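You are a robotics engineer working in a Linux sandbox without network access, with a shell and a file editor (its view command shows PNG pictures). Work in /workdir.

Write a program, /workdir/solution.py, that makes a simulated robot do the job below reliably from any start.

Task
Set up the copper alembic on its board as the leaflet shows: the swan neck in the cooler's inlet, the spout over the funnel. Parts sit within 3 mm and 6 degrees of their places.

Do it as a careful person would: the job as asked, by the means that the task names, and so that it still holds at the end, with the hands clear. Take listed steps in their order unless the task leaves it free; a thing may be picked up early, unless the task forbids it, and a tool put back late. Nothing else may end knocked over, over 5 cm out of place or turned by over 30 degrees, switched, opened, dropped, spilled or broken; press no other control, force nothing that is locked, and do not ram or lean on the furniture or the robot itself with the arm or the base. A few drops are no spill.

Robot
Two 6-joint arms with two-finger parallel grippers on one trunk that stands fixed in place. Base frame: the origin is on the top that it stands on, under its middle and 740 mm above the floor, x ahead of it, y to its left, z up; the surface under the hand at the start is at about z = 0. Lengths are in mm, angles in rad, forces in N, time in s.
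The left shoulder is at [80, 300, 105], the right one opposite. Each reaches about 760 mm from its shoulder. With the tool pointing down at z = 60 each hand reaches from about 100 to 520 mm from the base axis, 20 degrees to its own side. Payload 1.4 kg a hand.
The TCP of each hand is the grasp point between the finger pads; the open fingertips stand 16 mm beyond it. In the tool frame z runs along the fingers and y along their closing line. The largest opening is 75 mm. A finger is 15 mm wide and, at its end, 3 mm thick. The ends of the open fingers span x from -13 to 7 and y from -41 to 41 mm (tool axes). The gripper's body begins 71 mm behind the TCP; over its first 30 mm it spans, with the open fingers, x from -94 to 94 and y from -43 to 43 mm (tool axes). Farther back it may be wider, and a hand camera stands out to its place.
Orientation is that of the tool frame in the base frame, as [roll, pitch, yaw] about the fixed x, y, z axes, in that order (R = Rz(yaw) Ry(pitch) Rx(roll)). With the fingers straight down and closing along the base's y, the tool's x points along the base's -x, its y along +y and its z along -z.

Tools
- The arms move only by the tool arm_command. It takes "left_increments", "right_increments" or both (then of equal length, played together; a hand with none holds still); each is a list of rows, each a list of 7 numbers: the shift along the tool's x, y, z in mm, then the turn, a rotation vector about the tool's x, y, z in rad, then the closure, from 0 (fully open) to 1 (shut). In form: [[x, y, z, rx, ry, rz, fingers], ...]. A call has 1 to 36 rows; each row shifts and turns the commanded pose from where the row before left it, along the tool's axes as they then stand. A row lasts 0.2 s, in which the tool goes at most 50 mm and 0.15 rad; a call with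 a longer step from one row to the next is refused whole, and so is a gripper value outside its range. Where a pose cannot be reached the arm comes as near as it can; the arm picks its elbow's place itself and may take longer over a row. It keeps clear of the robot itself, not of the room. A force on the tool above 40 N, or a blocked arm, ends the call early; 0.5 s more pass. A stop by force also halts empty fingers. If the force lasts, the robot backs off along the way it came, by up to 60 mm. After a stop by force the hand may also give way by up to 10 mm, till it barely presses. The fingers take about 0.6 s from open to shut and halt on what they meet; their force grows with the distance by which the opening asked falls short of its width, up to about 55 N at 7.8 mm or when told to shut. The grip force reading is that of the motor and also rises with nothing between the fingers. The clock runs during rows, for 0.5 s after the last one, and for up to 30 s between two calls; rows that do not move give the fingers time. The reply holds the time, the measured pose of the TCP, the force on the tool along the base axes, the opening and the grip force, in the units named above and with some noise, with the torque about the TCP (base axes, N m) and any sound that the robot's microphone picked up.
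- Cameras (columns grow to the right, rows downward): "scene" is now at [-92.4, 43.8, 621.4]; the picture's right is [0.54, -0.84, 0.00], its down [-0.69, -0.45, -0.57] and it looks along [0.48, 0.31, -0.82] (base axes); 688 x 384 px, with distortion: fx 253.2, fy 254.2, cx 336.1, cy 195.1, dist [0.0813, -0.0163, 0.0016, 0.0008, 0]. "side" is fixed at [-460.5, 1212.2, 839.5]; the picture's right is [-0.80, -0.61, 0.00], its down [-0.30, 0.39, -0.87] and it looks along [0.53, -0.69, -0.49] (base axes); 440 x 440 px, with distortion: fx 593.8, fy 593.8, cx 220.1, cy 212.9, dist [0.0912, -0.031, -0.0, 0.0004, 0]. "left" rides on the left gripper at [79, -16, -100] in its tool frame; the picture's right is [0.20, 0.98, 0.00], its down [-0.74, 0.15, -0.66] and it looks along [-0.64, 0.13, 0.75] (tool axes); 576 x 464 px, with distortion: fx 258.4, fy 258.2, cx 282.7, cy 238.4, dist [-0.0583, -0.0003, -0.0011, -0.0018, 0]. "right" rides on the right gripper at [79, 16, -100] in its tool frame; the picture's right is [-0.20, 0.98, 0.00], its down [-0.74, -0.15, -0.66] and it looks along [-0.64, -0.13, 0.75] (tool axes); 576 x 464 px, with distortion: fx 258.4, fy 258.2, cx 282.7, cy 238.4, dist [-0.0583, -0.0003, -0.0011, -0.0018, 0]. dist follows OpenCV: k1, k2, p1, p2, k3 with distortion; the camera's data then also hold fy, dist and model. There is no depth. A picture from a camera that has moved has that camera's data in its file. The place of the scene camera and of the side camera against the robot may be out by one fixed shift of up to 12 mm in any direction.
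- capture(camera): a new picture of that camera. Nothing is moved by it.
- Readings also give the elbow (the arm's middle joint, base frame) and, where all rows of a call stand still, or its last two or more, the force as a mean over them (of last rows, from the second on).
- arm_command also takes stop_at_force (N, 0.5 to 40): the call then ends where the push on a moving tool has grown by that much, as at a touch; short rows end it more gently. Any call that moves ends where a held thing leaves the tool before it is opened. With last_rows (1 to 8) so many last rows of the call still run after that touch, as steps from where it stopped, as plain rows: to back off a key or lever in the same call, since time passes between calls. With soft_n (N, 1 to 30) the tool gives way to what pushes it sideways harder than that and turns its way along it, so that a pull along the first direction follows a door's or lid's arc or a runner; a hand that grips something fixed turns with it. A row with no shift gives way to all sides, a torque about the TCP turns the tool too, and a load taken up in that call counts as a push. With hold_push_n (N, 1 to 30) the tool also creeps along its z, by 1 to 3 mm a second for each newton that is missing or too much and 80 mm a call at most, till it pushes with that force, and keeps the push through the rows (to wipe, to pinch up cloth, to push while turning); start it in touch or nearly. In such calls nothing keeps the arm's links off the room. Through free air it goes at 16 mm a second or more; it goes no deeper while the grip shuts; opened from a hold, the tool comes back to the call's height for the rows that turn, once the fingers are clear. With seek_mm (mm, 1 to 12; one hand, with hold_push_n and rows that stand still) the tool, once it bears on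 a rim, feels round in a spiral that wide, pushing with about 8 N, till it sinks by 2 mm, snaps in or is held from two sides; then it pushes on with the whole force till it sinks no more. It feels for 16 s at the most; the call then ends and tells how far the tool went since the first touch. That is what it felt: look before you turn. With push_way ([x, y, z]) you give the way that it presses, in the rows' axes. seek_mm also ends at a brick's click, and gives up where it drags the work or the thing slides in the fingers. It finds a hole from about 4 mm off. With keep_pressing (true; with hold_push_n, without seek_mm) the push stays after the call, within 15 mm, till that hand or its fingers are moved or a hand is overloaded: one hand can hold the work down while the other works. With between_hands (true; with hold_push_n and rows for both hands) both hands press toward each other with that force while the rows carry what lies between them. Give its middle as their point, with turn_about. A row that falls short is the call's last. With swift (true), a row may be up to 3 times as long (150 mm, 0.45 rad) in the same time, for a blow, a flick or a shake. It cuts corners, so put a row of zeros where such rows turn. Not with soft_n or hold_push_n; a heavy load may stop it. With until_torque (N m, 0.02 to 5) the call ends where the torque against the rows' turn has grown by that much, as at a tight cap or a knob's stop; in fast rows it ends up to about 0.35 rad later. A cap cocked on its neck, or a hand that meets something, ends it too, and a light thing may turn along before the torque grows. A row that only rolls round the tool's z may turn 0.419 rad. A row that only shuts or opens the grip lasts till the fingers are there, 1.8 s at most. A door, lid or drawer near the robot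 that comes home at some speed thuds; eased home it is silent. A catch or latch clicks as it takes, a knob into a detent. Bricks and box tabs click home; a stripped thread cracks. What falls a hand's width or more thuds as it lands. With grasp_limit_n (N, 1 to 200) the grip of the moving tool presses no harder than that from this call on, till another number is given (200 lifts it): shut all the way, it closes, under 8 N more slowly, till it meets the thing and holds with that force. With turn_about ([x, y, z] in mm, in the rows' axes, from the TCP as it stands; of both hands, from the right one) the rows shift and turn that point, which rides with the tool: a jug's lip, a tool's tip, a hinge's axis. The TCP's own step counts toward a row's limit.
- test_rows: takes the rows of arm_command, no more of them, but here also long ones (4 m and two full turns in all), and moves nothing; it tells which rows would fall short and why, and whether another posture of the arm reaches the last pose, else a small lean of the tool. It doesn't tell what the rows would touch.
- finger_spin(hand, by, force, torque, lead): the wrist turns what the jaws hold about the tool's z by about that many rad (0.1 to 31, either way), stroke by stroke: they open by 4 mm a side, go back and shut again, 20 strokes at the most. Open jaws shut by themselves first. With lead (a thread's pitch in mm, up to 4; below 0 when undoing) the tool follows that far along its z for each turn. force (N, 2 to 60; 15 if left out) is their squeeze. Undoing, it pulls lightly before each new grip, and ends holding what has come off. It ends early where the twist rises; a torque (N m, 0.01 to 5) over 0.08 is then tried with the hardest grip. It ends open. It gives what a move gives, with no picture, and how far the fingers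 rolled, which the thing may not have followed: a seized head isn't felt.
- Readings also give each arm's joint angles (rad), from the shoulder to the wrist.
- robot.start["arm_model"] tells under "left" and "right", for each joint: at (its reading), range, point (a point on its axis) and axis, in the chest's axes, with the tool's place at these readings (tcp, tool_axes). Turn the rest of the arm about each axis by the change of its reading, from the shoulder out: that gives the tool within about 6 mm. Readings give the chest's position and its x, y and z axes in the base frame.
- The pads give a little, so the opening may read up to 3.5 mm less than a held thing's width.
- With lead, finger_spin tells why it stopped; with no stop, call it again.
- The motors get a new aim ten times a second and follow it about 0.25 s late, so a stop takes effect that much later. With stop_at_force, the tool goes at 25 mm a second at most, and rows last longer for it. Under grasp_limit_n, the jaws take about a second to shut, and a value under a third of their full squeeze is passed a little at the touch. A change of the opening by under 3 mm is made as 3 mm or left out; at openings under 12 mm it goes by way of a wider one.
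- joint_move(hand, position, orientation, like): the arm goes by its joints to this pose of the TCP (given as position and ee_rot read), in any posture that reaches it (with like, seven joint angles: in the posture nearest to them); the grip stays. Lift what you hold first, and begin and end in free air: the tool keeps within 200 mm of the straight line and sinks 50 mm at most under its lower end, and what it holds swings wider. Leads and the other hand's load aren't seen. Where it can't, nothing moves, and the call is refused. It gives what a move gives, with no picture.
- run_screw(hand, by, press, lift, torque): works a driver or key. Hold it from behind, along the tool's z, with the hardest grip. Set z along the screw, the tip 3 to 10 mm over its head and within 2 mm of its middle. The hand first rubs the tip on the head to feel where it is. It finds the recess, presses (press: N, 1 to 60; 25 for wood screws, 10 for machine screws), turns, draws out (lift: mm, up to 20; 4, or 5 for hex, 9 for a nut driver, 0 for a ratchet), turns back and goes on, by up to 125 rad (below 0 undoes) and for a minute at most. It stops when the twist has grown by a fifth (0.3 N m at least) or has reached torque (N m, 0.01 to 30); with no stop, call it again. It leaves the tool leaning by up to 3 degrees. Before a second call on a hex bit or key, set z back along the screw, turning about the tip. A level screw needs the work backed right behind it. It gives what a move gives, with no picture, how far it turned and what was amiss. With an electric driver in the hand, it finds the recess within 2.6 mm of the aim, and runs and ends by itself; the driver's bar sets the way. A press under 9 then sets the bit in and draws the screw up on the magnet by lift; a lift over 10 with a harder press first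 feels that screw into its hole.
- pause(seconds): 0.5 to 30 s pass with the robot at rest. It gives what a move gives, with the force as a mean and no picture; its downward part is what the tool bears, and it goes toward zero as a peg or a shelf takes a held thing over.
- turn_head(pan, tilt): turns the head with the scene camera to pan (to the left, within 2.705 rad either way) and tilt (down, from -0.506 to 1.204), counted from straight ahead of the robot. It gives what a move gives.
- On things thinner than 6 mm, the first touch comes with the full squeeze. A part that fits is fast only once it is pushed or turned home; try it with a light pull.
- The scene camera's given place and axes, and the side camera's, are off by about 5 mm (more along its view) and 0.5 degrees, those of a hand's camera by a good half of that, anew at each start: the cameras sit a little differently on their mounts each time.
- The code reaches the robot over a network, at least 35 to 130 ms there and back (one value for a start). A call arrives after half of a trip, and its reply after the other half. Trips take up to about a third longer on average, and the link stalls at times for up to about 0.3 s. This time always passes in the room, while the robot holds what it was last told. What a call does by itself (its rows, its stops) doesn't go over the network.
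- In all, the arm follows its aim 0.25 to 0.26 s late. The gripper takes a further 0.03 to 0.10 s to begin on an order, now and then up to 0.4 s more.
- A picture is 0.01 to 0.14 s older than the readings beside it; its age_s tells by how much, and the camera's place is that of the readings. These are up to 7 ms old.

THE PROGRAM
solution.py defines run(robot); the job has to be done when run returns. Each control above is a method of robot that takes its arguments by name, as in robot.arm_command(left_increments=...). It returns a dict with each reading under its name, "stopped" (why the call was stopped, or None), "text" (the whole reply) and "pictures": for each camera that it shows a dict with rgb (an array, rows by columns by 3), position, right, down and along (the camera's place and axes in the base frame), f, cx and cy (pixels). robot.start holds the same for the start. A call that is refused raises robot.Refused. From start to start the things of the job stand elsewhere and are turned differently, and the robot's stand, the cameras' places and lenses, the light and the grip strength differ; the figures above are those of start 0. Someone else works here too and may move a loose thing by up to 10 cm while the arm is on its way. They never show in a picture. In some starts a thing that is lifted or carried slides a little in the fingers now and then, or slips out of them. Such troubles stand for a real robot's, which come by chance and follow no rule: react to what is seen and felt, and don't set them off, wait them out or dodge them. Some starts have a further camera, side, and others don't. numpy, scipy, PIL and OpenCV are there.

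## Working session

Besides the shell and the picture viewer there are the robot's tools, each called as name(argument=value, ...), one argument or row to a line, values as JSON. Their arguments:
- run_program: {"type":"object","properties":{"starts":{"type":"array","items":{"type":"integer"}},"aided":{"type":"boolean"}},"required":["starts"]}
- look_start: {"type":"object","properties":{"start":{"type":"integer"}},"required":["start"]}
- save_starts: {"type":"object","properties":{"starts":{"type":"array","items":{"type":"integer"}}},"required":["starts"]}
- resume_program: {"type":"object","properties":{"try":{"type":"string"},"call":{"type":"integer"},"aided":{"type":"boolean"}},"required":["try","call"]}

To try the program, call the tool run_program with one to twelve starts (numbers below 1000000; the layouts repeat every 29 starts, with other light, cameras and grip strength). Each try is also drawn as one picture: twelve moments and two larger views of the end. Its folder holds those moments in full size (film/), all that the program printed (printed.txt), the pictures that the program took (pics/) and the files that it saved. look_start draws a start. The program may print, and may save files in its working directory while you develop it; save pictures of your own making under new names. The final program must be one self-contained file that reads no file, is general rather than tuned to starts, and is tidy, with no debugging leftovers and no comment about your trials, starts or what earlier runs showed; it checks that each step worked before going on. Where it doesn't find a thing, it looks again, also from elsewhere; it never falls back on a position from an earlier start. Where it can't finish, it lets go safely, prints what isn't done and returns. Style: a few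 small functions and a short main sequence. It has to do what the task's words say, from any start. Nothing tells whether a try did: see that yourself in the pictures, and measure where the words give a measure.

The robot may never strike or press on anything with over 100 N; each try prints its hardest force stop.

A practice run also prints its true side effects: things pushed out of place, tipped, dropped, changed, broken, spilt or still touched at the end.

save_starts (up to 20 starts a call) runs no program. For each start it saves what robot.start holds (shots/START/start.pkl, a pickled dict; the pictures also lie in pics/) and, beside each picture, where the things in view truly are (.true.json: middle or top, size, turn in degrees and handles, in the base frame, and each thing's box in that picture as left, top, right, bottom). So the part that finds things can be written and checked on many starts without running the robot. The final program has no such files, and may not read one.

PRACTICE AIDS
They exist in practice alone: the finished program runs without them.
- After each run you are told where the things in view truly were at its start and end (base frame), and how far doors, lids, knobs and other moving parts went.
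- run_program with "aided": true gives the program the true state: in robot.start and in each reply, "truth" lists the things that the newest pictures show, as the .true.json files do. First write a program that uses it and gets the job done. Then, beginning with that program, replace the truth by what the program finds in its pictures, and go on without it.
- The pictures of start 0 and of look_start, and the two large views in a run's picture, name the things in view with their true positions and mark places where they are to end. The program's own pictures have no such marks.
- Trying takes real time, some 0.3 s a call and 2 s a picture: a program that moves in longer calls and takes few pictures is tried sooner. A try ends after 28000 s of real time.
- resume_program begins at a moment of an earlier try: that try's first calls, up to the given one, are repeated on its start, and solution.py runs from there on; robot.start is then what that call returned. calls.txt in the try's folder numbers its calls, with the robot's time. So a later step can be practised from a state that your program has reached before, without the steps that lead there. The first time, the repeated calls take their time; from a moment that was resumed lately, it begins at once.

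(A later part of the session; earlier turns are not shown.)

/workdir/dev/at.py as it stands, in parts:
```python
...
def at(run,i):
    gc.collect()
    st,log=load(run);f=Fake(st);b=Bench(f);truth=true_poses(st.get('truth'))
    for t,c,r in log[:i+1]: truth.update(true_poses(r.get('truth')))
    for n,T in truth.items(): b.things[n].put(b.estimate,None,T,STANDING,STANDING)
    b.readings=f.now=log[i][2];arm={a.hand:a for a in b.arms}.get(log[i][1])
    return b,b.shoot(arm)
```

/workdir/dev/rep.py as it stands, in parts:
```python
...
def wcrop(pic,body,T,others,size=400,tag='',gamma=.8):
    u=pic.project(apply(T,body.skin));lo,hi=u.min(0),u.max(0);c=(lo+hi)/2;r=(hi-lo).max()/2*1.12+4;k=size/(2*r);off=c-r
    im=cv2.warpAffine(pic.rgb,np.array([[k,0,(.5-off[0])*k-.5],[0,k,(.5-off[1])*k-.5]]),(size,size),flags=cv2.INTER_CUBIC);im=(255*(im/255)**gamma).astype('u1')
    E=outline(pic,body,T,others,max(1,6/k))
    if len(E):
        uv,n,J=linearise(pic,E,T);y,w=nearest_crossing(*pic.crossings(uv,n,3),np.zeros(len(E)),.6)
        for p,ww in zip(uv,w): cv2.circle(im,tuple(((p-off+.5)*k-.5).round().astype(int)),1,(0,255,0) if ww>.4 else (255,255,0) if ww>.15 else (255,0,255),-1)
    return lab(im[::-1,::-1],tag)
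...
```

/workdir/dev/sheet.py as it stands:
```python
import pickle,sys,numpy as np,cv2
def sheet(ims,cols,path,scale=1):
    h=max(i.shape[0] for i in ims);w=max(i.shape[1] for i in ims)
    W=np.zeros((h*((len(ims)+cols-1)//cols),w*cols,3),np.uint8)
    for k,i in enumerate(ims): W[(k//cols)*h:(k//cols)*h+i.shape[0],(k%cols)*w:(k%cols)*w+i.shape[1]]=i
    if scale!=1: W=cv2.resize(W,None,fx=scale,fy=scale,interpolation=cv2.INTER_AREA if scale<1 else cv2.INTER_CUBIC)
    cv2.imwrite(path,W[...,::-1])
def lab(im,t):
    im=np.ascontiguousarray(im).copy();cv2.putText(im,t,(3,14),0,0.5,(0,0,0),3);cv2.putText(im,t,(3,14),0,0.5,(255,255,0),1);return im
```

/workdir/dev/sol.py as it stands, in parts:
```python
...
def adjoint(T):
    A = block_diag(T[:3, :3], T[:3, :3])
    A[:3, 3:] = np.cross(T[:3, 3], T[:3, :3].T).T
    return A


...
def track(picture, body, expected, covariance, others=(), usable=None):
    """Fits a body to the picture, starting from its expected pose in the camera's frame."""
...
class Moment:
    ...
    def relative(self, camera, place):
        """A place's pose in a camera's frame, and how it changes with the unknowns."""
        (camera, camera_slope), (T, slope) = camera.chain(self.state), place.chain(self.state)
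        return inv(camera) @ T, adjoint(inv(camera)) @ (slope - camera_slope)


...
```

```bash
cd /workdir; cat src/05_picture.py src/05b_colour.py src/06_fit.py; cat dev/selfc.py
```

```text
# ---------------------------------------------------------------- fitting shapes to the edges in a picture

class Picture:
    def __init__(self, data):
        axes = Rotation.from_matrix(np.c_[data['right'], data['down'], data['along']]).as_matrix()
        self.given, self.rgb = pose(axes, data['position']), data['rgb']
        self.focal, self.centre = np.array([data['f'], data.get('fy', data['f'])]), np.array([data['cx'], data['cy']])
        self.distortion, self.size = data.get('dist', np.zeros(5)), np.array(self.rgb.shape[1::-1])
        self.image = cv2.GaussianBlur(self.rgb.astype('f4'), (0, 0), .6)
        self.blurred = {}

    def project(self, points):
        depth = np.maximum(points[..., 2], 5)
        x, y = points[..., 0] / depth, points[..., 1] / depth
        k1, k2, p1, p2, k3 = self.distortion
        rr = np.minimum(x * x + y * y, 4)
        gain = 1 + rr * (k1 + rr * (k2 + rr * k3))
        bent = [x * gain + 2 * p1 * x * y + p2 * (rr + 2 * x * x), y * gain + p1 * (rr + 2 * y * y) + 2 * p2 * x * y]
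        return np.stack(bent, -1) * self.focal + self.centre

    def shows(self, points):
        pixels = self.project(points)
        return (points[..., 2] > 15) & ((pixels > 3) & (pixels < self.size - 4)).all(-1)

    def covered(self, bodies):
        """The pixels taken by (body, pose in the camera's frame) pairs."""
        mask = np.zeros(self.size[::-1], 'u1')
        for points in (apply(T, hull) for body, T in bodies for shape in body.shapes for hull in shape.hulls()):
            points = points[points[:, 2] > .2 * norm(points)]
            if len(points):
                cv2.fillConvexPoly(mask, cv2.convexHull(self.project(points).round().astype('i4')), 1)
        return cv2.dilate(mask, None) > 0

    @cached_property
    def grain(self):
        """The direction of the edges as (cos, sin) of twice their angle, of length 1 on a clear edge."""
        light = np.log(cv2.GaussianBlur(self.image, (0, 0), .7) + 30)
        dx, dy = cv2.Sobel(light, -1, 1, 0) / 8, cv2.Sobel(light, -1, 0, 1) / 8
        xx, yy, xy = (dx * dx).sum(2), (dy * dy).sum(2), (dx * dy).sum(2)
        return np.dstack([xx - yy, 2 * xy]) / (xx + yy + 4e-4 + 1.5 * cv2.GaussianBlur(xx + yy, (0, 0), 2))[..., None] * 2

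    def agreement(self, pixels, normals, blur):
        """How well each row of pixels lies on edges with these normals."""
        if blur not in self.blurred:
            self.blurred[blur] = cv2.GaussianBlur(self.grain, (0, 0), blur)
        wanted = np.stack([normals[..., 0] ** 2 - normals[..., 1] ** 2, 2 * normals[..., 0] * normals[..., 1]], -1).astype('f4')
        return (cv2.remap(self.blurred[blur], pixels.astype('f4'), None, cv2.INTER_LINEAR) * wanted).sum(2).mean(1)

    def crossings(self, pixels, normals, reach):
        """Where edges cross the normal through each pixel, and their contrast."""
        steps, across = np.arange(-reach - 1, reach + 1.1, .5), normals[:, None, ::-1] * (1, -1)
        line = pixels[:, None] + steps[:, None] * normals[:, None]
        colour = sum(cv2.remap(self.image, (line + k * across).astype('f4'), None, cv2.INTER_CUBIC,
                               borderMode=cv2.BORDER_REPLICATE) for k in (-1, 0, 1)) / 3
        slope = norm(colour[:, 2:] - colour[:, :-2])
        before, here, after = slope[:, :-2], slope[:, 1:-1], slope[:, 2:]
        peak = (here > before) & (here >= after)
        where = steps[2:-2] + peak * .25 * (before - after) / np.minimum(before - 2 * here + after, -1e-6)
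        return where, peak * here / (colour[:, 2:-2].mean(2) + 30)


def unhidden(points, bodies, margin=0.):
    """Which points, in the camera's frame, are not behind any of the (body, pose) pairs."""
    seen, ways, depth = np.ones(len(points), bool), unit(points), norm(points)
    for body, T in bodies:
        middle = apply(T, body.middle)
        first = np.maximum(depth - ways @ middle - body.radius, 1.5)
        last = np.minimum(depth - ways @ middle + body.radius, depth)
        near = seen & (norm(np.cross(ways, middle)) < body.radius + margin) & (first < last)
        if near.any():
            steps = first[near, None] + np.outer((last - first)[near], np.linspace(0, 1, 52) ** 1.5)
            rays = points[near, None] - ways[near, None] * steps[..., None]
            seen[near] = (body.distance(apply(inv(T), rays), margin) > np.minimum(margin, steps / 20) - .12).all(1)
    return seen


def outline(picture, body, T, others=(), spacing=3.):
    """The edges of a body at pose T, in the camera's frame, that the picture should show."""
    eye = inv(T)[:3, 3]
    edges = body.edges(eye, spacing * max(norm(eye - body.middle), 60) / picture.focal[0])
    edges = edges[picture.shows(apply(T, edges[:, POINT]))]
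    edges = edges[unhidden(apply(T, edges[:, POINT] + .15 * edges[:, OUTWARD]), [(body, T)])]
    return edges[unhidden(apply(T, edges[:, POINT] + .15 * edges[:, OUTWARD]), others, 1.5)]


def linearise(picture, edges, T):
    """The edges' pixels, their outward normals, and the pixels' change with a twist of the pose."""
    points = apply(T, edges[:, POINT])
    pixels = picture.project(points)
    slope = np.stack([(picture.project(points + step / 100) - pixels) * 100 for step in np.eye(3)], -1)
    tangent, outward = [np.einsum('nij,nj->ni', slope, edges[:, k] @ T[:3, :3].T) for k in (TANGENT, OUTWARD)]
    normals = unit(tangent)[:, ::-1] * (1, -1)
    normals *= np.where((normals * outward).sum(1) < 0, -1, 1)[:, None]
    return pixels, normals, np.concatenate([slope, np.cross(points[:, None], slope)], -1)


def search(picture, pixels, normals, motion, covariance):
    """The few twists, likely under the covariance, that best lay the pixels on edges."""
    values, vectors = np.linalg.eigh(covariance)
    root = vectors * np.sqrt(np.maximum(values, 0))
    _, spans, modes = np.linalg.svd((motion @ root).reshape(-1, 6) / np.sqrt(len(pixels)), full_matrices=False)
    count = max(1, (spans > .4).sum())
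    spans, basis = spans[:count], root @ modes[:count].T
    moves = (motion @ basis).reshape(-1, count).T.astype('f4')
    tries = RANDOM.normal(size=(3000 if spans[0] > 4 else 600, count)) * 1.3
    tries[0], blur = 0, np.clip(spans[0] / 4, 1, 4)
    for keep in (20, 20, 20, 8, 5, 3):
        moved = pixels + (tries.astype('f4') @ moves).reshape(len(tries), -1, 2)
        scores = picture.agreement(moved, normals, round(2 * blur) / 2) * np.exp(-.02 * norm(tries) ** 2)
        best, rest = [], tries[np.argsort(-scores)[:400]]
        while len(rest) and len(best) < keep:
            best.append(rest[0])
            rest = rest[norm((rest - rest[0]) * spans) > 1.5 * blur]
        jitter = RANDOM.normal(size=(30, len(best), count)) * np.minimum(.8 * blur / spans, .7)
        jitter[0] = 0
        tries, blur = (best + jitter).reshape(-1, count), max(1, .7 * blur)
    return np.array(best) @ basis.T


def nearest_crossing(where, contrast, expected, tolerance):
    weights = (contrast > .015) * contrast / (contrast + .05) * np.exp(-.5 * ((where - expected[:, None]) / tolerance) ** 2)
    choice = np.arange(len(where)), weights.argmax(1)
    return where[choice], weights[choice]


@dataclass
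class Match:
    """A pose in the camera's frame, the share of its edges that the picture bears out, their count and information."""
    T: np.ndarray
    quality: float = 0.
    count: float = 0.
    information: np.ndarray = None


def refine(picture, edges, T, expected, covariance):
    prior = inv(covariance)
    for tolerance in (2., 1.4, 1., .7, .6):
        pixels, normals, motion = linearise(picture, edges, T)
        slope, twist = np.einsum('ni,nij->nj', normals, motion), np.zeros(6)
        crossings, away = picture.crossings(pixels, normals, max(3, int(3 * tolerance))), to_twist(T @ inv(expected))
        for _ in range(4):
            offsets, weights = nearest_crossing(*crossings, slope @ twist, tolerance)
            weights *= edges[:, WEIGHT]
            weighted = slope.T * weights / tolerance ** 2
            twist = np.linalg.solve(weighted @ slope + prior, weighted @ offsets - prior @ away)
        T = to_pose(twist) @ T
    return Match(T, weights.sum() / edges[:, WEIGHT].sum(), edges[:, WEIGHT].sum(), weighted @ slope)


def track(picture, body, expected, covariance, others=(), usable=None):
    """Fits a body to the picture, starting from its expected pose in the camera's frame."""
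    def edges_at(T):
        edges = outline(picture, body, T, others)
        return edges[usable(edges)] if usable else edges

    edges, matches = edges_at(expected), [Match(expected)]
    if len(edges) < 6:
        return matches[0]
    covariance = covariance + np.diag([.1] * 3 + [1e-4] * 3) ** 2
    pixels, normals, motion = linearise(picture, edges, expected)
    doubt = np.sqrt(np.einsum('nij,jk,nik->n', motion, covariance, motion).mean())
    for twist in search(picture, pixels, normals, motion, covariance) if doubt > 1.2 else [np.zeros(6)]:
        match = Match(to_pose(twist) @ expected)
        for _ in range(2 if doubt > 4 else 1):
            edges = edges_at(match.T) if doubt > 1.2 else edges
            match = refine(picture, edges, match.T, expected, covariance) if len(edges) >= 6 else Match(expected)
        matches.append(match)
    return max(matches, key=lambda match: match.quality)


def detail_evidence(picture, body, T, others):
    """By how many edge points a picture speaks for the turn of a body that is round but for its details."""
    swing = adjoint(T) * (1, 1, .5, 0, 0, .025)
    match = track(picture, body.details, T, swing @ swing.T, others + [(body, T)])
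    return match.count * (match.quality - .3)


# ---------------------------------------------------------------- telling things by their colours

# Red and blue against green, and brightness, as logarithms relative to the table top: (mean, spread).
TONES = {'table': ((0, 0, -.08), (.03, .05, .3)), 'wood': ((.13, -.08, -.3), (.05, .08, .3)),
         'copper': ((.5, -.25, -.85), (.2, .2, .6)), 'brass': ((.12, -.38, -.35), (.05, .14, .3)),
         'grey': ((-.07, .21, -.05), (.04, .07, .25)), 'dark': ((-.06, .2, -1.1), (.04, .12, .4)),
         'blue': ((-.25, .7, -1.2), (.12, .25, .5))}
CELL = 5.
FIELD = np.stack(np.meshgrid(np.arange(-20, 720, CELL), np.arange(-820, 1300, CELL), [0.], indexing='ij'), -1)[:, :, 0]


@cache
def probes(body):
    """(points, tones) pairs: a body should show its own tones, or at least not the table, which should show round it."""
    random, inside = np.random.default_rng(0), []
    for shape in body.shapes:
        skin = shape.skin(4)
        inside += [(point, shape.tone) for point in random.choice(skin, int(len(skin) ** .5)) if shape.tone != 'table']
    points, tones = zip(*inside[::1 + len(inside) // 130])
    around = random.choice(points, 1500) + random.normal(size=(1500, 3)) * 12
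    around = around[(np.abs(body.distance(around) - 13) < 5) & (around[:, 2] > 0)][:60]
    return (points, tones), (points[::2], [ANY] * len(points[::2])), (around, ['table'] * len(around))


class Colours:
    """How likely it is that each pixel of a shot has each tone.
    What known bodies cover counts as table, and so does the wood of those on which a thing may lie."""

    def __init__(self, shot, known, grounds=()):
        self.picture, self.covered = shot.picture, shot.picture.covered(known)
        red, green, blue = np.moveaxis(np.log(shot.picture.image + 8), -1, 0)
        colours, table = np.dstack([red - green, blue - green, green]), apply(inv(shot.pose), FIELD[20:110:2, 70:280:2])
        columns, rows = shot.picture.project(table[shot.picture.shows(table)]).astype(int).T
        bare = colours[rows, columns][~self.covered[rows, columns]]
        colours = colours - np.median(bare if len(bare) > 30 else colours.reshape(-1, 3), axis=0)
        odds = np.array([(1 + np.square(colours - mean) @ (.1 / width ** 2)) ** -6.5 / width.prod()
                         for mean, width in np.float32(list(TONES.values()))])
        self.maps = {tone: np.where(self.covered, tone == 'table', odd).astype('f4') for tone, odd in zip(TONES, odds / (odds.sum(0) + .2))}
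        ground = self.maps['wood'] * shot.picture.covered(grounds)
        self.maps['table'], self.maps['wood'] = self.maps['table'] + ground, self.maps['wood'] - ground

    def image(self, tones):
        return sum(map(self.maps.get, tones.split()))

    def share(self, body, T):
        """How much of a body at pose T, in the camera's frame, shows its own tones."""
        points, tones = probes(body)[0]
        pixels = np.clip(self.picture.project(apply(T, points)).round().astype(int), 0, self.picture.size - 1)
        alike = [sum(self.maps[name][row, column] for name in tone.split())
                 for (column, row), tone in zip(pixels, tones) if not self.covered[row, column]]
        return (sum(alike) + 1) / (len(alike) + 2)
# ---------------------------------------------------------------- one estimate of the arms' errors and all poses

UNKNOWNS = 1800
PLAY = np.array([.0012, .001, .001, .002, .002, .003])
ARM_DOUBT = np.r_[6, 3, 3, .008, .016, .016, .025, .012, .016, .05, .03, .07, .001, .001, .004, .005, [.005] * 6]


@dataclass
class Moment:
    """The joint readings and places at one time, and the (camera, place, pose, information) of all that was seen then."""
    state: dict
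    sightings: list = field(default_factory=list)

    def relative(self, camera, place):
        """A place's pose in a camera's frame, and how it changes with the unknowns."""
        (camera, camera_slope), (T, slope) = camera.chain(self.state), place.chain(self.state)
        return inv(camera) @ T, adjoint(inv(camera)) @ (slope - camera_slope)


class Estimate:
    """Least squares over all sightings. The joints' play is an unknown of the newest moment alone."""

    def __init__(self):
        self.x, self.doubt, self.used = np.zeros(UNKNOWNS), np.ones(UNKNOWNS), 0
        self.covariance, self.moments = np.eye(UNKNOWNS), []
        self.old_matrix, self.old_vector = np.zeros((UNKNOWNS, UNKNOWNS)), np.zeros(UNKNOWNS)
        self.play = self.add(np.r_[PLAY, PLAY])

    def add(self, doubt):
        index = np.arange(self.used, self.used + len(doubt))
        if index[-1] >= UNKNOWNS:
            raise Trouble('too many attempts')
        self.used, self.doubt[index], self.covariance[index, index] = index[-1] + 1, doubt, np.square(doubt)
        return index

    def accumulate(self, moment, matrix, vector):
        if not moment.sightings:
            return
        cameras, places, poses, informations = zip(*moment.sightings)
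        expected, slopes = zip(*map(moment.relative, cameras, places))
        slope, weight = np.vstack(slopes), block_diag(*informations)
        target = np.concatenate([to_twist(A @ inv(B)) for A, B in zip(poses, expected)]) + slope @ self.x
        if moment is not self.moments[-1]:
            gain = weight @ slope[:, self.play]
            weight = weight - gain @ np.linalg.solve(np.diag(self.doubt[self.play] ** -2) + slope[:, self.play].T @ gain, gain.T)
            slope[:, self.play] = 0
        active = np.flatnonzero(slope.any(0))
        matrix[np.ix_(active, active)] += slope[:, active].T @ weight @ slope[:, active]
        vector[active] += slope[:, active].T @ weight @ target

    def solve(self):
        while len(self.moments) > 16:
            self.accumulate(self.moments.pop(0), self.old_matrix, self.old_vector)
        n = self.used
        matrix, vector = self.old_matrix[:n, :n] + np.diag(self.doubt[:n] ** -2), self.old_vector[:n].copy()
        for moment in self.moments:
            self.accumulate(moment, matrix, vector)
        self.covariance[:n, :n] = inv(matrix)
        self.x[:n] = self.covariance[:n, :n] @ vector


class Place:
    """A pose on a parent (None for the table), known to within a doubt for each shift and turn of a pivot on it."""

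    def __init__(self, estimate, parent, T, doubt, pivot=np.eye(4)):
        self.estimate, self.parent, self.index = estimate, parent, estimate.add(doubt)
        self.start, self.back = T @ pivot, inv(pivot)

    def local(self):
        return self.start @ to_pose(self.estimate.x[self.index]) @ self.back

    def chain(self, state):
        P, slope = self.parent.chain(state) if self.parent else (np.eye(4), np.zeros((6, UNKNOWNS)))
        slope[:, self.index] += adjoint(P @ self.start @ shift(*self.estimate.x[self.index[:3]]))
        return P @ self.local(), slope


class Head(Place):
    """The scene camera's given pose, with its one unknown shift against the robot."""

    def chain(self, state):
        T, slope = super().chain(state)
        return T @ state['head'], slope


class Tool:
    """An arm's true kinematics: its foot's pose and its joints' offsets, flex and scale are unknowns."""

    def __init__(self, estimate, hand):
        self.estimate, self.hand, self.index, self.foot = estimate, hand, estimate.add(ARM_DOUBT), shift(60, 300 * SIDE[hand])
        self.play = estimate.play[:6] if hand == 'left' else estimate.play[6:]

    def base(self):
        return self.foot @ to_pose(self.estimate.x[self.index[:6]]) @ inv(self.foot)

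    def bending(self, q):
        torques = weight_torques(self.hand, links(self.hand, q))[..., None, :]
        spans = (q - (0, .5, 1.3, 1, 1.57, 0))[..., None, :]
        return np.concatenate([np.eye(6) + 0 * spans, np.eye(6)[:, 1:5] * torques, np.eye(6) * spans], -1)

    def error(self, q):
        return self.bending(q) @ self.estimate.x[self.index[6:]] + self.estimate.x[self.play]

    def frames(self, q):
        return self.base() @ links(self.hand, q + self.error(q))

    def readings(self, T):
        """The joint readings at which the tool is truly at T."""
        true = joint_angles(self.hand, inv(self.base()) @ T)
        return true - self.error(true - self.error(true))

    def chain(self, state):
        q, sign = state[self.hand], -SIDE[self.hand]
        frames = self.frames(q)
        axes = frames[range(6), :3, (2, 1, 1, 1, 0, 2)] * np.c_[[sign, 1, 1, 1, sign, sign]]
        twists = np.c_[np.cross(frames[[0, 1, 2, 3, 4, 4], :3, 3], axes), axes].T
        slope = np.zeros((6, UNKNOWNS))
        slope[:, self.index], slope[:, self.play] = np.c_[adjoint(self.foot), twists @ self.bending(q)], twists
        return frames[5], slope


def tempered(match, body):
    """A match's information, less what the errors of the shape's model take from it."""
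    centre = match.T @ shift(*body.middle)
    ray = np.r_[centre[:3, 3], 0, 0, 0]
    blur = max(.15, .001 * norm(ray))
    floor = adjoint(centre) * np.repeat([blur, max(.002, blur / body.radius / 2)], 3)
    floor = floor @ floor.T + np.outer(ray, ray) * (.003 + blur / body.radius / 4) ** 2
    information = np.linalg.solve(np.eye(6) + match.information @ floor, match.information)
    return (information + information.T) / 2


import pickle
def run(robot):
    b=Bench(robot);R=np.random.default_rng(1);out=[]
    for arm in b.arms: arm.travel(np.r_[arm.q[0], PARKED[1:]])
    arm=b.arms[1]
    arm.travel(np.r_[-1.45,PARKED[1:]]);arm.travel(joint_angles('right',shift(85,-490,190)@aim(-1.45,.45)))
    for width in (68,30):
        arm.set_fingers(width);n=0
        while n<(620 if width==68 else 280):
            T=aim(R.uniform(-np.pi,np.pi),R.uniform(-.9,.9))
            T[:3,3]=76+R.normal()*25,-440+R.uniform(-25,15),R.uniform(25,70)
            q=joint_angles('right',T)
            if slack(q)<.02: continue
            f=links('right',q);H=hand_balls('right',width);P=apply(f[5],H[:,:3])
            if gaps(P[None],H[:,3],TRUNK)[0]<1: continue
            n+=1
            try: t=robot.test_rows(right_increments=[[*to_twist(inv(arm.reading)@T).tolist(),arm.closure]])['text']
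            except robot.Refused as e: t='refused %s'%e
            out.append((q,T,width,t))
    pickle.dump(out,open('self.pkl','wb'))
    from collections import Counter
    import re
    print(Counter(re.sub(r'[-\d.]+','#',o[3])[36:150] for o in out).most_common(4))
```

```bash
cd /workdir; sed -n 200,392p runs/023_start95/trace.txt | cut -c1-170; grep -v "^$" runs/023_start95/printed.txt | cut -c1-260 | sed -n 41,60p
```

```text
-- take helmet call 641 pic 168
   plan right merit 0.31 tilt 49 Grip(y=0, z=70, width=21, opening=44, merit=1.0, roll=0.0) True
      weak helmet 240 0.42 slip 5 pic 173
-- put helmet call 663 pic 173
   plan merit 0.34 True
      weak helmet 253 0.39 slip 1 pic 174
      weak helmet 243 0.37 slip 5 pic 174
   side 7.28 height 54.04 1
      weak helmet 257 0.41 slip 5 pic 175
   side 1.10 height 19.50 1
      weak helmet 260 0.42 slip 5 pic 176
   side 0.21 height 17.84 1
      weak helmet 260 0.46 slip 5 pic 177
   side 0.34 height -0.54 1
   release side 2.50 height -0.47 force [-2.1, -2.1, -1.7]
-- take helmet call 701 pic 179
   plan right merit 0.42 tilt 42 Grip(y=0, z=33, width=57, opening=75.0, merit=1.0, roll=0.0) False
      weak helmet 216 0.39 slip 5 pic 184
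-- put helmet call 716 pic 184
   plan merit 0.33 True
      weak helmet 214 0.41 slip 1 pic 185
      weak helmet 213 0.40 slip 5 pic 185
   side 5.39 height 49.84 1
      weak helmet 215 0.41 slip 1 pic 186
      weak helmet 210 0.38 slip 5 pic 186
   side 0.93 height 18.09 1
      weak helmet 211 0.38 slip 1 pic 187
      weak helmet 208 0.38 slip 5 pic 187
   side 0.55 height 18.20 1
      weak helmet 216 0.41 slip 1 pic 188
      weak helmet 206 0.35 slip 5 pic 188
   side 1.97 height 7.33 1
      weak helmet 222 0.41 slip 1 pic 189
      weak helmet 221 0.39 slip 5 pic 189
   side 1.71 height 3.90 1
      weak helmet 220 0.42 slip 5 pic 190
   side 2.87 height 1.74 1
   release side 1.08 height -0.75 force [3.2, 4.1, -0.4]
-- take helmet call 770 pic 192
   plan right merit 0.41 tilt 42 Grip(y=0, z=33, width=57, opening=75.0, merit=1.0, roll=0.0) False
      weak helmet 178 0.40 slip 1 pic 197
      weak helmet 177 0.39 slip 5 pic 197
-- put helmet call 785 pic 197
   plan merit 0.34 True
      weak helmet 182 0.35 slip 1 pic 198
      weak helmet 174 0.38 slip 5 pic 198
      weak helmet 187 0.40 slip 5 pic 198
      weak helmet 178 0.37 slip 5 pic 198
      loosen helmet 5  pic 198
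   side 7.82 height 49.80 1
      weak helmet 187 0.41 slip 1 pic 199
      weak helmet 196 0.41 slip 5 pic 199
   side 0.58 height 24.17 1
      weak helmet 191 0.41 slip 1 pic 200
      weak helmet 190 0.41 slip 5 pic 200
   side 2.49 height 19.42 1
      weak helmet 191 0.42 slip 1 pic 201
      weak helmet 194 0.41 slip 5 pic 201
   side 0.65 height 18.74 1
      weak helmet 197 0.42 slip 5 pic 202
   side 1.06 height 17.63 1
      weak helmet 193 0.41 slip 1 pic 203
      weak helmet 191 0.41 slip 5 pic 203
   side 1.37 height 19.13 1
      weak helmet 194 0.39 slip 1 pic 204
      weak helmet 189 0.40 slip 5 pic 204
   side 2.98 height 16.62 1
      weak helmet 195 0.41 slip 1 pic 205
      weak helmet 193 0.39 slip 5 pic 205
   side 0.25 height 17.70 1
      weak helmet 195 0.40 slip 1 pic 206
      weak helmet 190 0.40 slip 5 pic 206
   side 1.07 height 16.60 1
      weak helmet 192 0.38 slip 1 pic 207
      weak helmet 188 0.39 slip 5 pic 207
   side 1.79 height 8.17 1
-- recover the helmet does not go in call 851 pic 207
-- put helmet call 853 pic 207
   plan merit 0.32 True
      weak helmet 196 0.41 slip 1 pic 208
      weak helmet 196 0.42 slip 5 pic 208
   side 4.37 height 47.11 1
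      weak helmet 195 0.39 slip 1 pic 209
      weak helmet 193 0.39 slip 5 pic 209
   side 0.16 height 17.94 1
      weak helmet 207 0.39 slip 1 pic 210
      weak helmet 207 0.40 slip 5 pic 210
   side 1.84 height 4.16 1
      weak helmet 205 0.39 slip 5 pic 211
   side 3.04 height 2.90 1
   release side 0.25 height 0.43 force [-0.9, -0.2, 0.2]
-- take helmet call 893 pic 213
   plan right merit 0.40 tilt 42 Grip(y=0, z=33, width=57, opening=75.0, merit=1.0, roll=0.0) False
      weak helmet 193 0.38 slip 1 pic 218
      weak helmet 189 0.37 slip 5 pic 218
-- put helmet call 908 pic 218
   plan merit 0.28 True
      weak helmet 201 0.41 slip 1 pic 219
      weak helmet 225 0.45 slip 5 pic 219
   side 2.53 height 48.23 1
      weak helmet 209 0.44 slip 5 pic 220
   side 0.34 height 19.93 1
      weak helmet 225 0.49 slip 5 pic 221
   side 1.83 height 1.92 1
   release side 1.91 height 0.09 force [1.4, 5.0, -1.2]
-- take helmet call 950 pic 223
   plan right merit 0.35 tilt 42 Grip(y=0, z=33, width=57, opening=75.0, merit=1.0, roll=0.0) False
      weak helmet 172 0.40 slip 5 pic 228
-- put helmet call 966 pic 228
   plan merit 0.32 True
      weak helmet 178 0.42 slip 1 pic 229
      weak helmet 174 0.40 slip 5 pic 229
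   side 5.40 height 51.16 1
      weak helmet 175 0.39 slip 1 pic 230
      weak helmet 181 0.38 slip 5 pic 230
   side 0.87 height 19.10 1
      weak helmet 180 0.40 slip 1 pic 231
      weak helmet 177 0.39 slip 5 pic 231
   side 0.09 height 17.44 1
      weak helmet 181 0.41 slip 1 pic 232
      weak helmet 178 0.38 slip 5 pic 232
   side 5.04 height 11.56 1
      weak helmet 188 0.39 slip 1 pic 233
      weak helmet 189 0.37 slip 5 pic 233
   side 1.83 height 5.41 1
      weak helmet 193 0.42 slip 1 pic 234
      weak helmet 201 0.44 slip 5 pic 234
   side 1.63 height 3.10 1
      weak helmet 203 0.44 slip 5 pic 235
   side 0.29 height 1.32 1
   release side 0.34 height 0.85 force [-0.4, -0.6, -0.9]
-- take helmet call 1022 pic 237
   plan right merit 0.40 tilt 42 Grip(y=0, z=33, width=57, opening=75.0, merit=1.0, roll=0.0) False
      weak helmet 172 0.38 slip 1 pic 242
      weak helmet 170 0.41 slip 5 pic 242
-- put helmet call 1039 pic 242
   plan merit 0.47 False
      weak helmet 170 0.37 slip 5 pic 244
   side 5.55 height 54.56 2
      weak helmet 173 0.36 slip 1 pic 246
      weak helmet 131 0.29 slip 5 pic 246
   side 0.15 height 18.39 2
   side 0.26 height 1.22 2
   release side 0.38 height 0.77 force [-0.3, -0.3, 1.8]
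   DONE helmet est [ 0.2 -0.  -0.  -0.2  0.2] true [-70.  19. 214.] 1268s unknowns 470
-- take thermometer call 1069 pic 251
   plan right merit 0.09 tilt 28 Grip(y=0, z=92, width=7.4, opening=36, merit=0.3, roll=0.0) True
-- handover thermometer call 1089 pic 256
   plan merit 0.24 [322.8 -33.  202.9]
-- take thermometer call 1093 pic 257
   plan left merit 0.00 tilt 98 Grip(y=0, z=51, width=18, opening=44, merit=1.0, roll=0.0) False
-- put thermometer call 1117 pic 265
   plan merit 0.65 False
-- recover the arm fell short call 1120 pic 265
-- put thermometer call 1123 pic 265
   plan merit 0.61 False
   side 23.26 height 90.74 1
   side 23.38 height 90.62 1
   side 23.40 height 90.60 1
   side 23.32 height 90.58 1
   side 23.32 height 90.57 1
   side 23.33 height 90.46 1
   side 17.77 height 63.31 1
   side 13.11 height 46.47 1
      weak helmet 308 0.31 slip 1 pic 274
      weak helmet 264 0.53 slip 5 pic 274
      loosen helmet 5  pic 274
   side 5.89 height 12.18 1
   side 5.52 height 11.61 1
-- recover the thermometer does not go in call 1147 pic 275
-- put thermometer call 1153 pic 275
   plan merit 0.58 False
      weak helmet 287 0.23 slip 1 pic 276
      weak helmet 273 0.22 slip 5 pic 276
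-- recover the helmet is not seen call 1159 pic 276
-- seek helmet call 1170 pic 279
   guess 18 [ 412.7 -508.9   20.7  -73.2] on None
   guess 19 [ 181.4 -165.7   -0.1  -26.3] on None
   guess 3 [ 305.1 -143.6   22.1  -75.4] on None
   guess 16 [ 183.4 -175.1    9.8  170.1] on None
   guess -3 [ 413.3 -510.5   21.3  -76.7] on None
   guess 12 [ 183.7 -174.4    9.9  170.1] on None
   guess 12 [ 183.7 -174.4    9.8  170.1] on None
      weak helmet 137 0.41 slip 1 pic 284
      weak helmet 80 0.40 slip 1 pic 284
      weak helmet 73 0.35 slip 1 pic 284
      weak helmet 81 0.38 slip 1 pic 284
-- handover thermometer call 1185 pic 284
   plan merit 0.13 [390.8  75.4 337.6]
      weak thermometer 203 0.31 slip 1 pic 285
      weak thermometer 163 0.35 slip 5 pic 285
      weak thermometer 168 0.37 slip 5 pic 285
      weak thermometer 167 0.37 slip 5 pic 285
thermometer: the arm fell short
   [1123 recover the arm fell short] left hand out of reach, approached as far as the arm can: row 5 (row 5: the arm would meet the other arm; short by 6.0 mm and 0.0 rad)
   [1124 put thermometer] left hand out of reach, approached as far as the arm can: row 5 (row 5: the arm would meet the other arm; short by 8.0 mm and 0.052 rad)
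   [1125 put thermometer] every row is in reach
   [1127 put thermometer] left hand out of reach, approached as far as the arm can: row 1 (row 1: the arm would meet the other arm; short by 6.0 mm and 0.017 rad)
   [1129 put thermometer] left hand out of reach, approached as far as the arm can: row 1 (row 1: the arm would meet the other arm; short by 6.0 mm and 0.017 rad)
   [1131 put thermometer] left hand out of reach, approached as far as the arm can: row 1 (row 1: the arm would meet the other arm; short by 6.0 mm and 0.017 rad)
   [1133 put thermometer] left hand out of reach, approached as far as the arm can: row 1 (row 1: the arm would meet the other arm; short by 6.0 mm and 0.017 rad)
   [1135 put thermometer] left hand out of reach, approached as far as the arm can: row 1 (row 1: the arm would meet the other arm; short by 6.0 mm and 0.017 rad)
thermometer: the thermometer does not go in
   [1154 put thermometer] heard: thud
   [1158 put thermometer] every row is in reach
thermometer: the helmet is not seen
thermometer: the helmet is not seen
   [1210 take thermometer] every row is in reach
   [1228 put thermometer] every row is in reach
thermometer: the helmet is not seen
   [1259 put thermometer] every row is in reach
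thermometer: the helmet is not seen
   [1279 put thermometer] every row is in reach
```

```bash
cd /workdir; cat dev/at.py dev/pics.py dev/rep.py | head -120; export OMP_NUM_THREADS=1; ulimit -v 1900000; timeout 100 python dev/pics.py 023_start95 "put helmet" 3 1 0:6 2>&1 | tail -3
```

```text
"""helpers: a bench at a logged picture, things at their true poses"""
import sys; sys.path.insert(0,'/workdir/dev')
from rep import *
LOGS={}
def load(run):
    if run not in LOGS: LOGS.clear();LOGS[run]=pickle.load(open(f'/workdir/runs/{run}/log.pkl','rb'))
    st,log=LOGS[run];last=st
    for t,c,r in log[::-1]:
        if 'left_ee_rot' in r: last=r
        else: r.update({k:v for k,v in last.items() if k.startswith(('left_','right_'))})
    return LOGS[run]
import gc
def at(run,i):
    gc.collect()
    st,log=load(run);f=Fake(st);b=Bench(f);truth=true_poses(st.get('truth'))
    for t,c,r in log[:i+1]: truth.update(true_poses(r.get('truth')))
    for n,T in truth.items(): b.things[n].put(b.estimate,None,T,STANDING,STANDING)
    b.readings=f.now=log[i][2];arm={a.hand:a for a in b.arms}.get(log[i][1])
    return b,b.shoot(arm)
"""python dev/pics.py RUN tagprefix [cols] [scale] [first:last]: contact sheet of logged pictures"""
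import sys,pickle; sys.path.insert(0,'/workdir/dev')
from sheet import *
st,log=pickle.load(open(f'/workdir/runs/{sys.argv[1]}/log.pkl','rb'))
ims=[lab(r['pictures'][c]['rgb'][::-1,::-1] if c in('left','right') else r['pictures'][c]['rgb'],f'{i} {t} {c}') for i,(t,c,r) in enumerate(log) if any(t.startswith(p) for p in sys.argv[2].split(','))]
if len(sys.argv)>5: ims=ims[slice(*[int(x) if x else None for x in sys.argv[5].split(':')])]
sheet(ims,int(sys.argv[3]) if len(sys.argv)>3 else 4,'/tmp/a.png',float(sys.argv[4]) if len(sys.argv)>4 else .7)
import sys,pickle,os; sys.path.insert(0,'/workdir/dev')
from sol import *; from sheet import *
exec(open('/workdir/dev/aid.py').read())
class Fake:
    def __init__(s,st): s.start=st
    def capture(s,camera): return s.now
def draw(im,pic,body,T,k,col=(0,255,255),others=(),off=(0,0),sp=2.):
    e=outline(pic,body,T,others,sp)
    for u in pic.project(apply(T,e[:,POINT])): cv2.circle(im,tuple(((u-off+.5)*k-.5).round().astype(int)),0,col,-1)
def crop(pic,body,T,size=400,others=(),tag='',over=True,pad=1.15,gamma=1):
    u=pic.project(apply(T,body.skin));lo,hi=u.min(0),u.max(0);c=(lo+hi)/2;r=(hi-lo).max()/2*pad+4;k=size/(2*r);off=c-r
    im=cv2.warpAffine(pic.rgb,np.array([[k,0,(.5-off[0])*k-.5],[0,k,(.5-off[1])*k-.5]]),(size,size),flags=cv2.INTER_CUBIC)
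    if gamma!=1: im=(255*(im/255)**gamma).astype('u1')
    if over: draw(im,pic,body,T,k,others=others,off=off,sp=max(.8,4/k))
    return lab(im[::-1,::-1],tag)
SEATZ=dict(burner=15,tripod=11,pot=83,sieve=159,column=166,pillar=9,bottle=15,funnel=55,cooler=113,helmet=214,thermometer=248)
def replay(path):
    """calibrates on the board and the seated parts; returns the views with their poses"""
    st,log=pickle.load(open(path,'rb'));f=Fake(st);b=Bench(f);arms={a.hand:a for a in b.arms};truth=true_poses(st['truth']);views=[];seated=[];B=b.things['board']
    for i,(tag,cam,r) in enumerate(log):
        truth.update(true_poses(r.get('truth')))
        if cam not in arms: continue
        if not B.place: B.put(b.estimate,None,truth['board'],STANDING,STANDING*.01)
        n=tag.split()[-1];a=arms[cam];b.readings=f.now=r;b.moment=None
        now=[m for m in ORDER[:ORDER.index(n)]] if n in ORDER else []
        if n in ORDER and tag.startswith('put') and r['left_grip_force']<3 and r['right_grip_force']<3 and abs(truth[n][2,3]-SEATZ[n])<1: now.append(n)
        for m in now:
            if m not in seated:
                seated.append(m);L=inv(truth['board'])@truth[m];L[2,3]=SEATZ[m];b.things[m].put(b.estimate,B,L,np.array([1,1,.01,1e-4,1e-4,.02]),STANDING*.01)
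        if not tag.startswith(('put','board')): continue
        shot=b.shoot(a)
        if n in ORDER and n not in now: shot.robot.append((KINDS[n].body,inv(shot.pose)@truth[n]))
        if tag=='board': b.learn_mount(a,shot)
        seen=[m for m in ['board']+now if b.sight(shot,b.things[m])]
        if len(seen)>1: views.append(dict(i=i,tag=tag,data=r['pictures'][cam],T=shot.moment.relative(a.camera,B)[0],others={m:b.hiding(shot,b.things[m]) for m in seen}))
    return views,{m:b.things[m].place.local() for m in seated}
def elev(v): 
    e=inv(v['T'])[:3,3]-KINDS[v['tag']].body.middle; return np.degrees(np.arcsin(unit(e)[2]))
def wcrop(pic,body,T,others,size=400,tag='',gamma=.8):
    u=pic.project(apply(T,body.skin));lo,hi=u.min(0),u.max(0);c=(lo+hi)/2;r=(hi-lo).max()/2*1.12+4;k=size/(2*r);off=c-r
    im=cv2.warpAffine(pic.rgb,np.array([[k,0,(.5-off[0])*k-.5],[0,k,(.5-off[1])*k-.5]]),(size,size),flags=cv2.INTER_CUBIC);im=(255*(im/255)**gamma).astype('u1')
    E=outline(pic,body,T,others,max(1,6/k))
    if len(E):
        uv,n,J=linearise(pic,E,T);y,w=nearest_crossing(*pic.crossings(uv,n,3),np.zeros(len(E)),.6)
        for p,ww in zip(uv,w): cv2.circle(im,tuple(((p-off+.5)*k-.5).round().astype(int)),1,(0,255,0) if ww>.4 else (255,255,0) if ww>.15 else (255,0,255),-1)
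    return lab(im[::-1,::-1],tag)
def bodies(o): return [(KINDS[x].body if isinstance(x,str) else x,T) for x,T in o]
def show(T): return to_twist(T)*(1,1,1,57.3,57.3,57.3)
```

View /tmp/a.png

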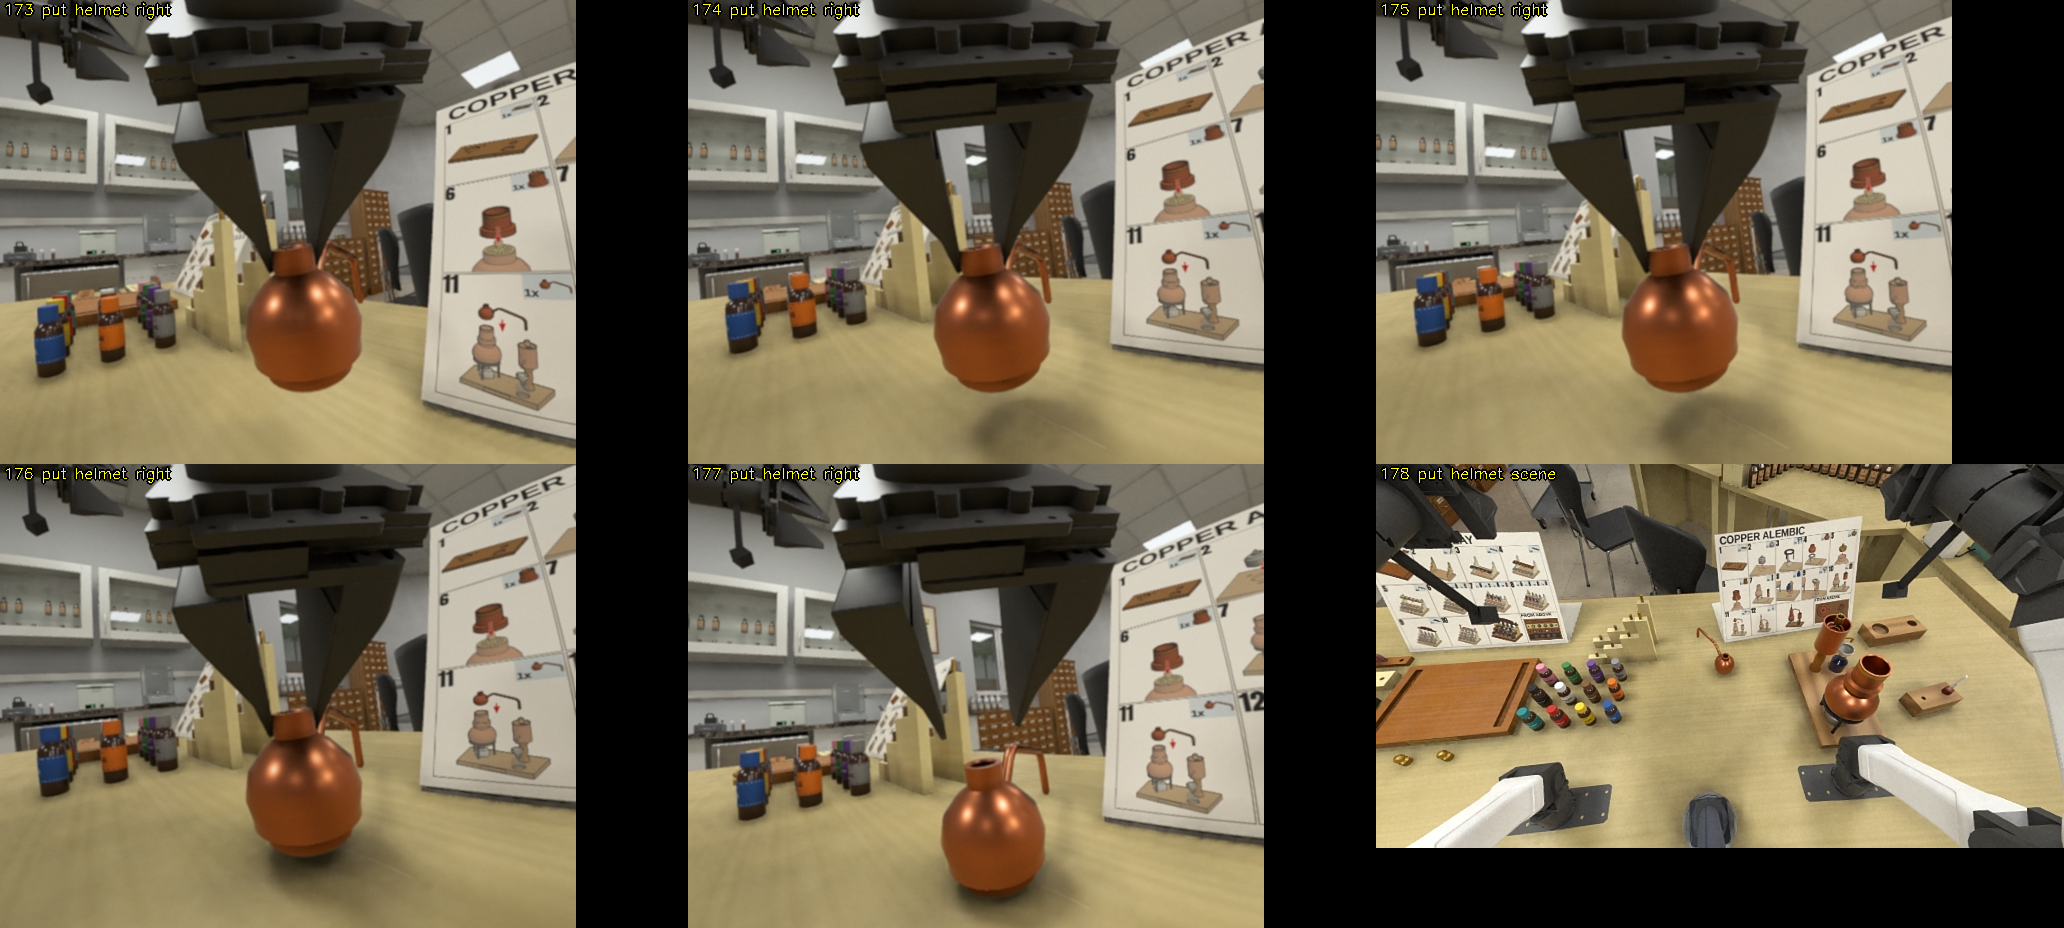

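```bash
cd /workdir; cat > /tmp/h.py <<'E'
import sys; sys.path.insert(0,'/workdir/dev')
from at import *
ims=[]
for run,i in [('023_start95',175),('023_start95',177),('023_start95',199),('023_start95',221),('023_start95',246),('023_start95',247)]:
    b,shot=at(run,i);t=b.things['helmet']
    exp=shot.moment.relative(shot.camera,t)[0]
    sw=adjoint(exp)*np.array([12,12,12,.06,.06,.15])
    m=track(shot.picture,t.body,exp,sw@sw.T,shot.robot)
    sw=adjoint(m.T)*np.array([3,3,3,.06,.06,.1])
    m=track(shot.picture,t.body,m.T,sw@sw.T,shot.robot)
    ims.append(wcrop(shot.picture,t.body,m.T,shot.robot,600,'%d q%.2f n%d'%(i,m.quality,m.count)))
sheet(ims,3,'/tmp/a.png',1)
E
export OMP_NUM_THREADS=1; ulimit -v 1900000; timeout 200 python /tmp/h.py 2>&1 | tail -3
```

```text
(no output)
```

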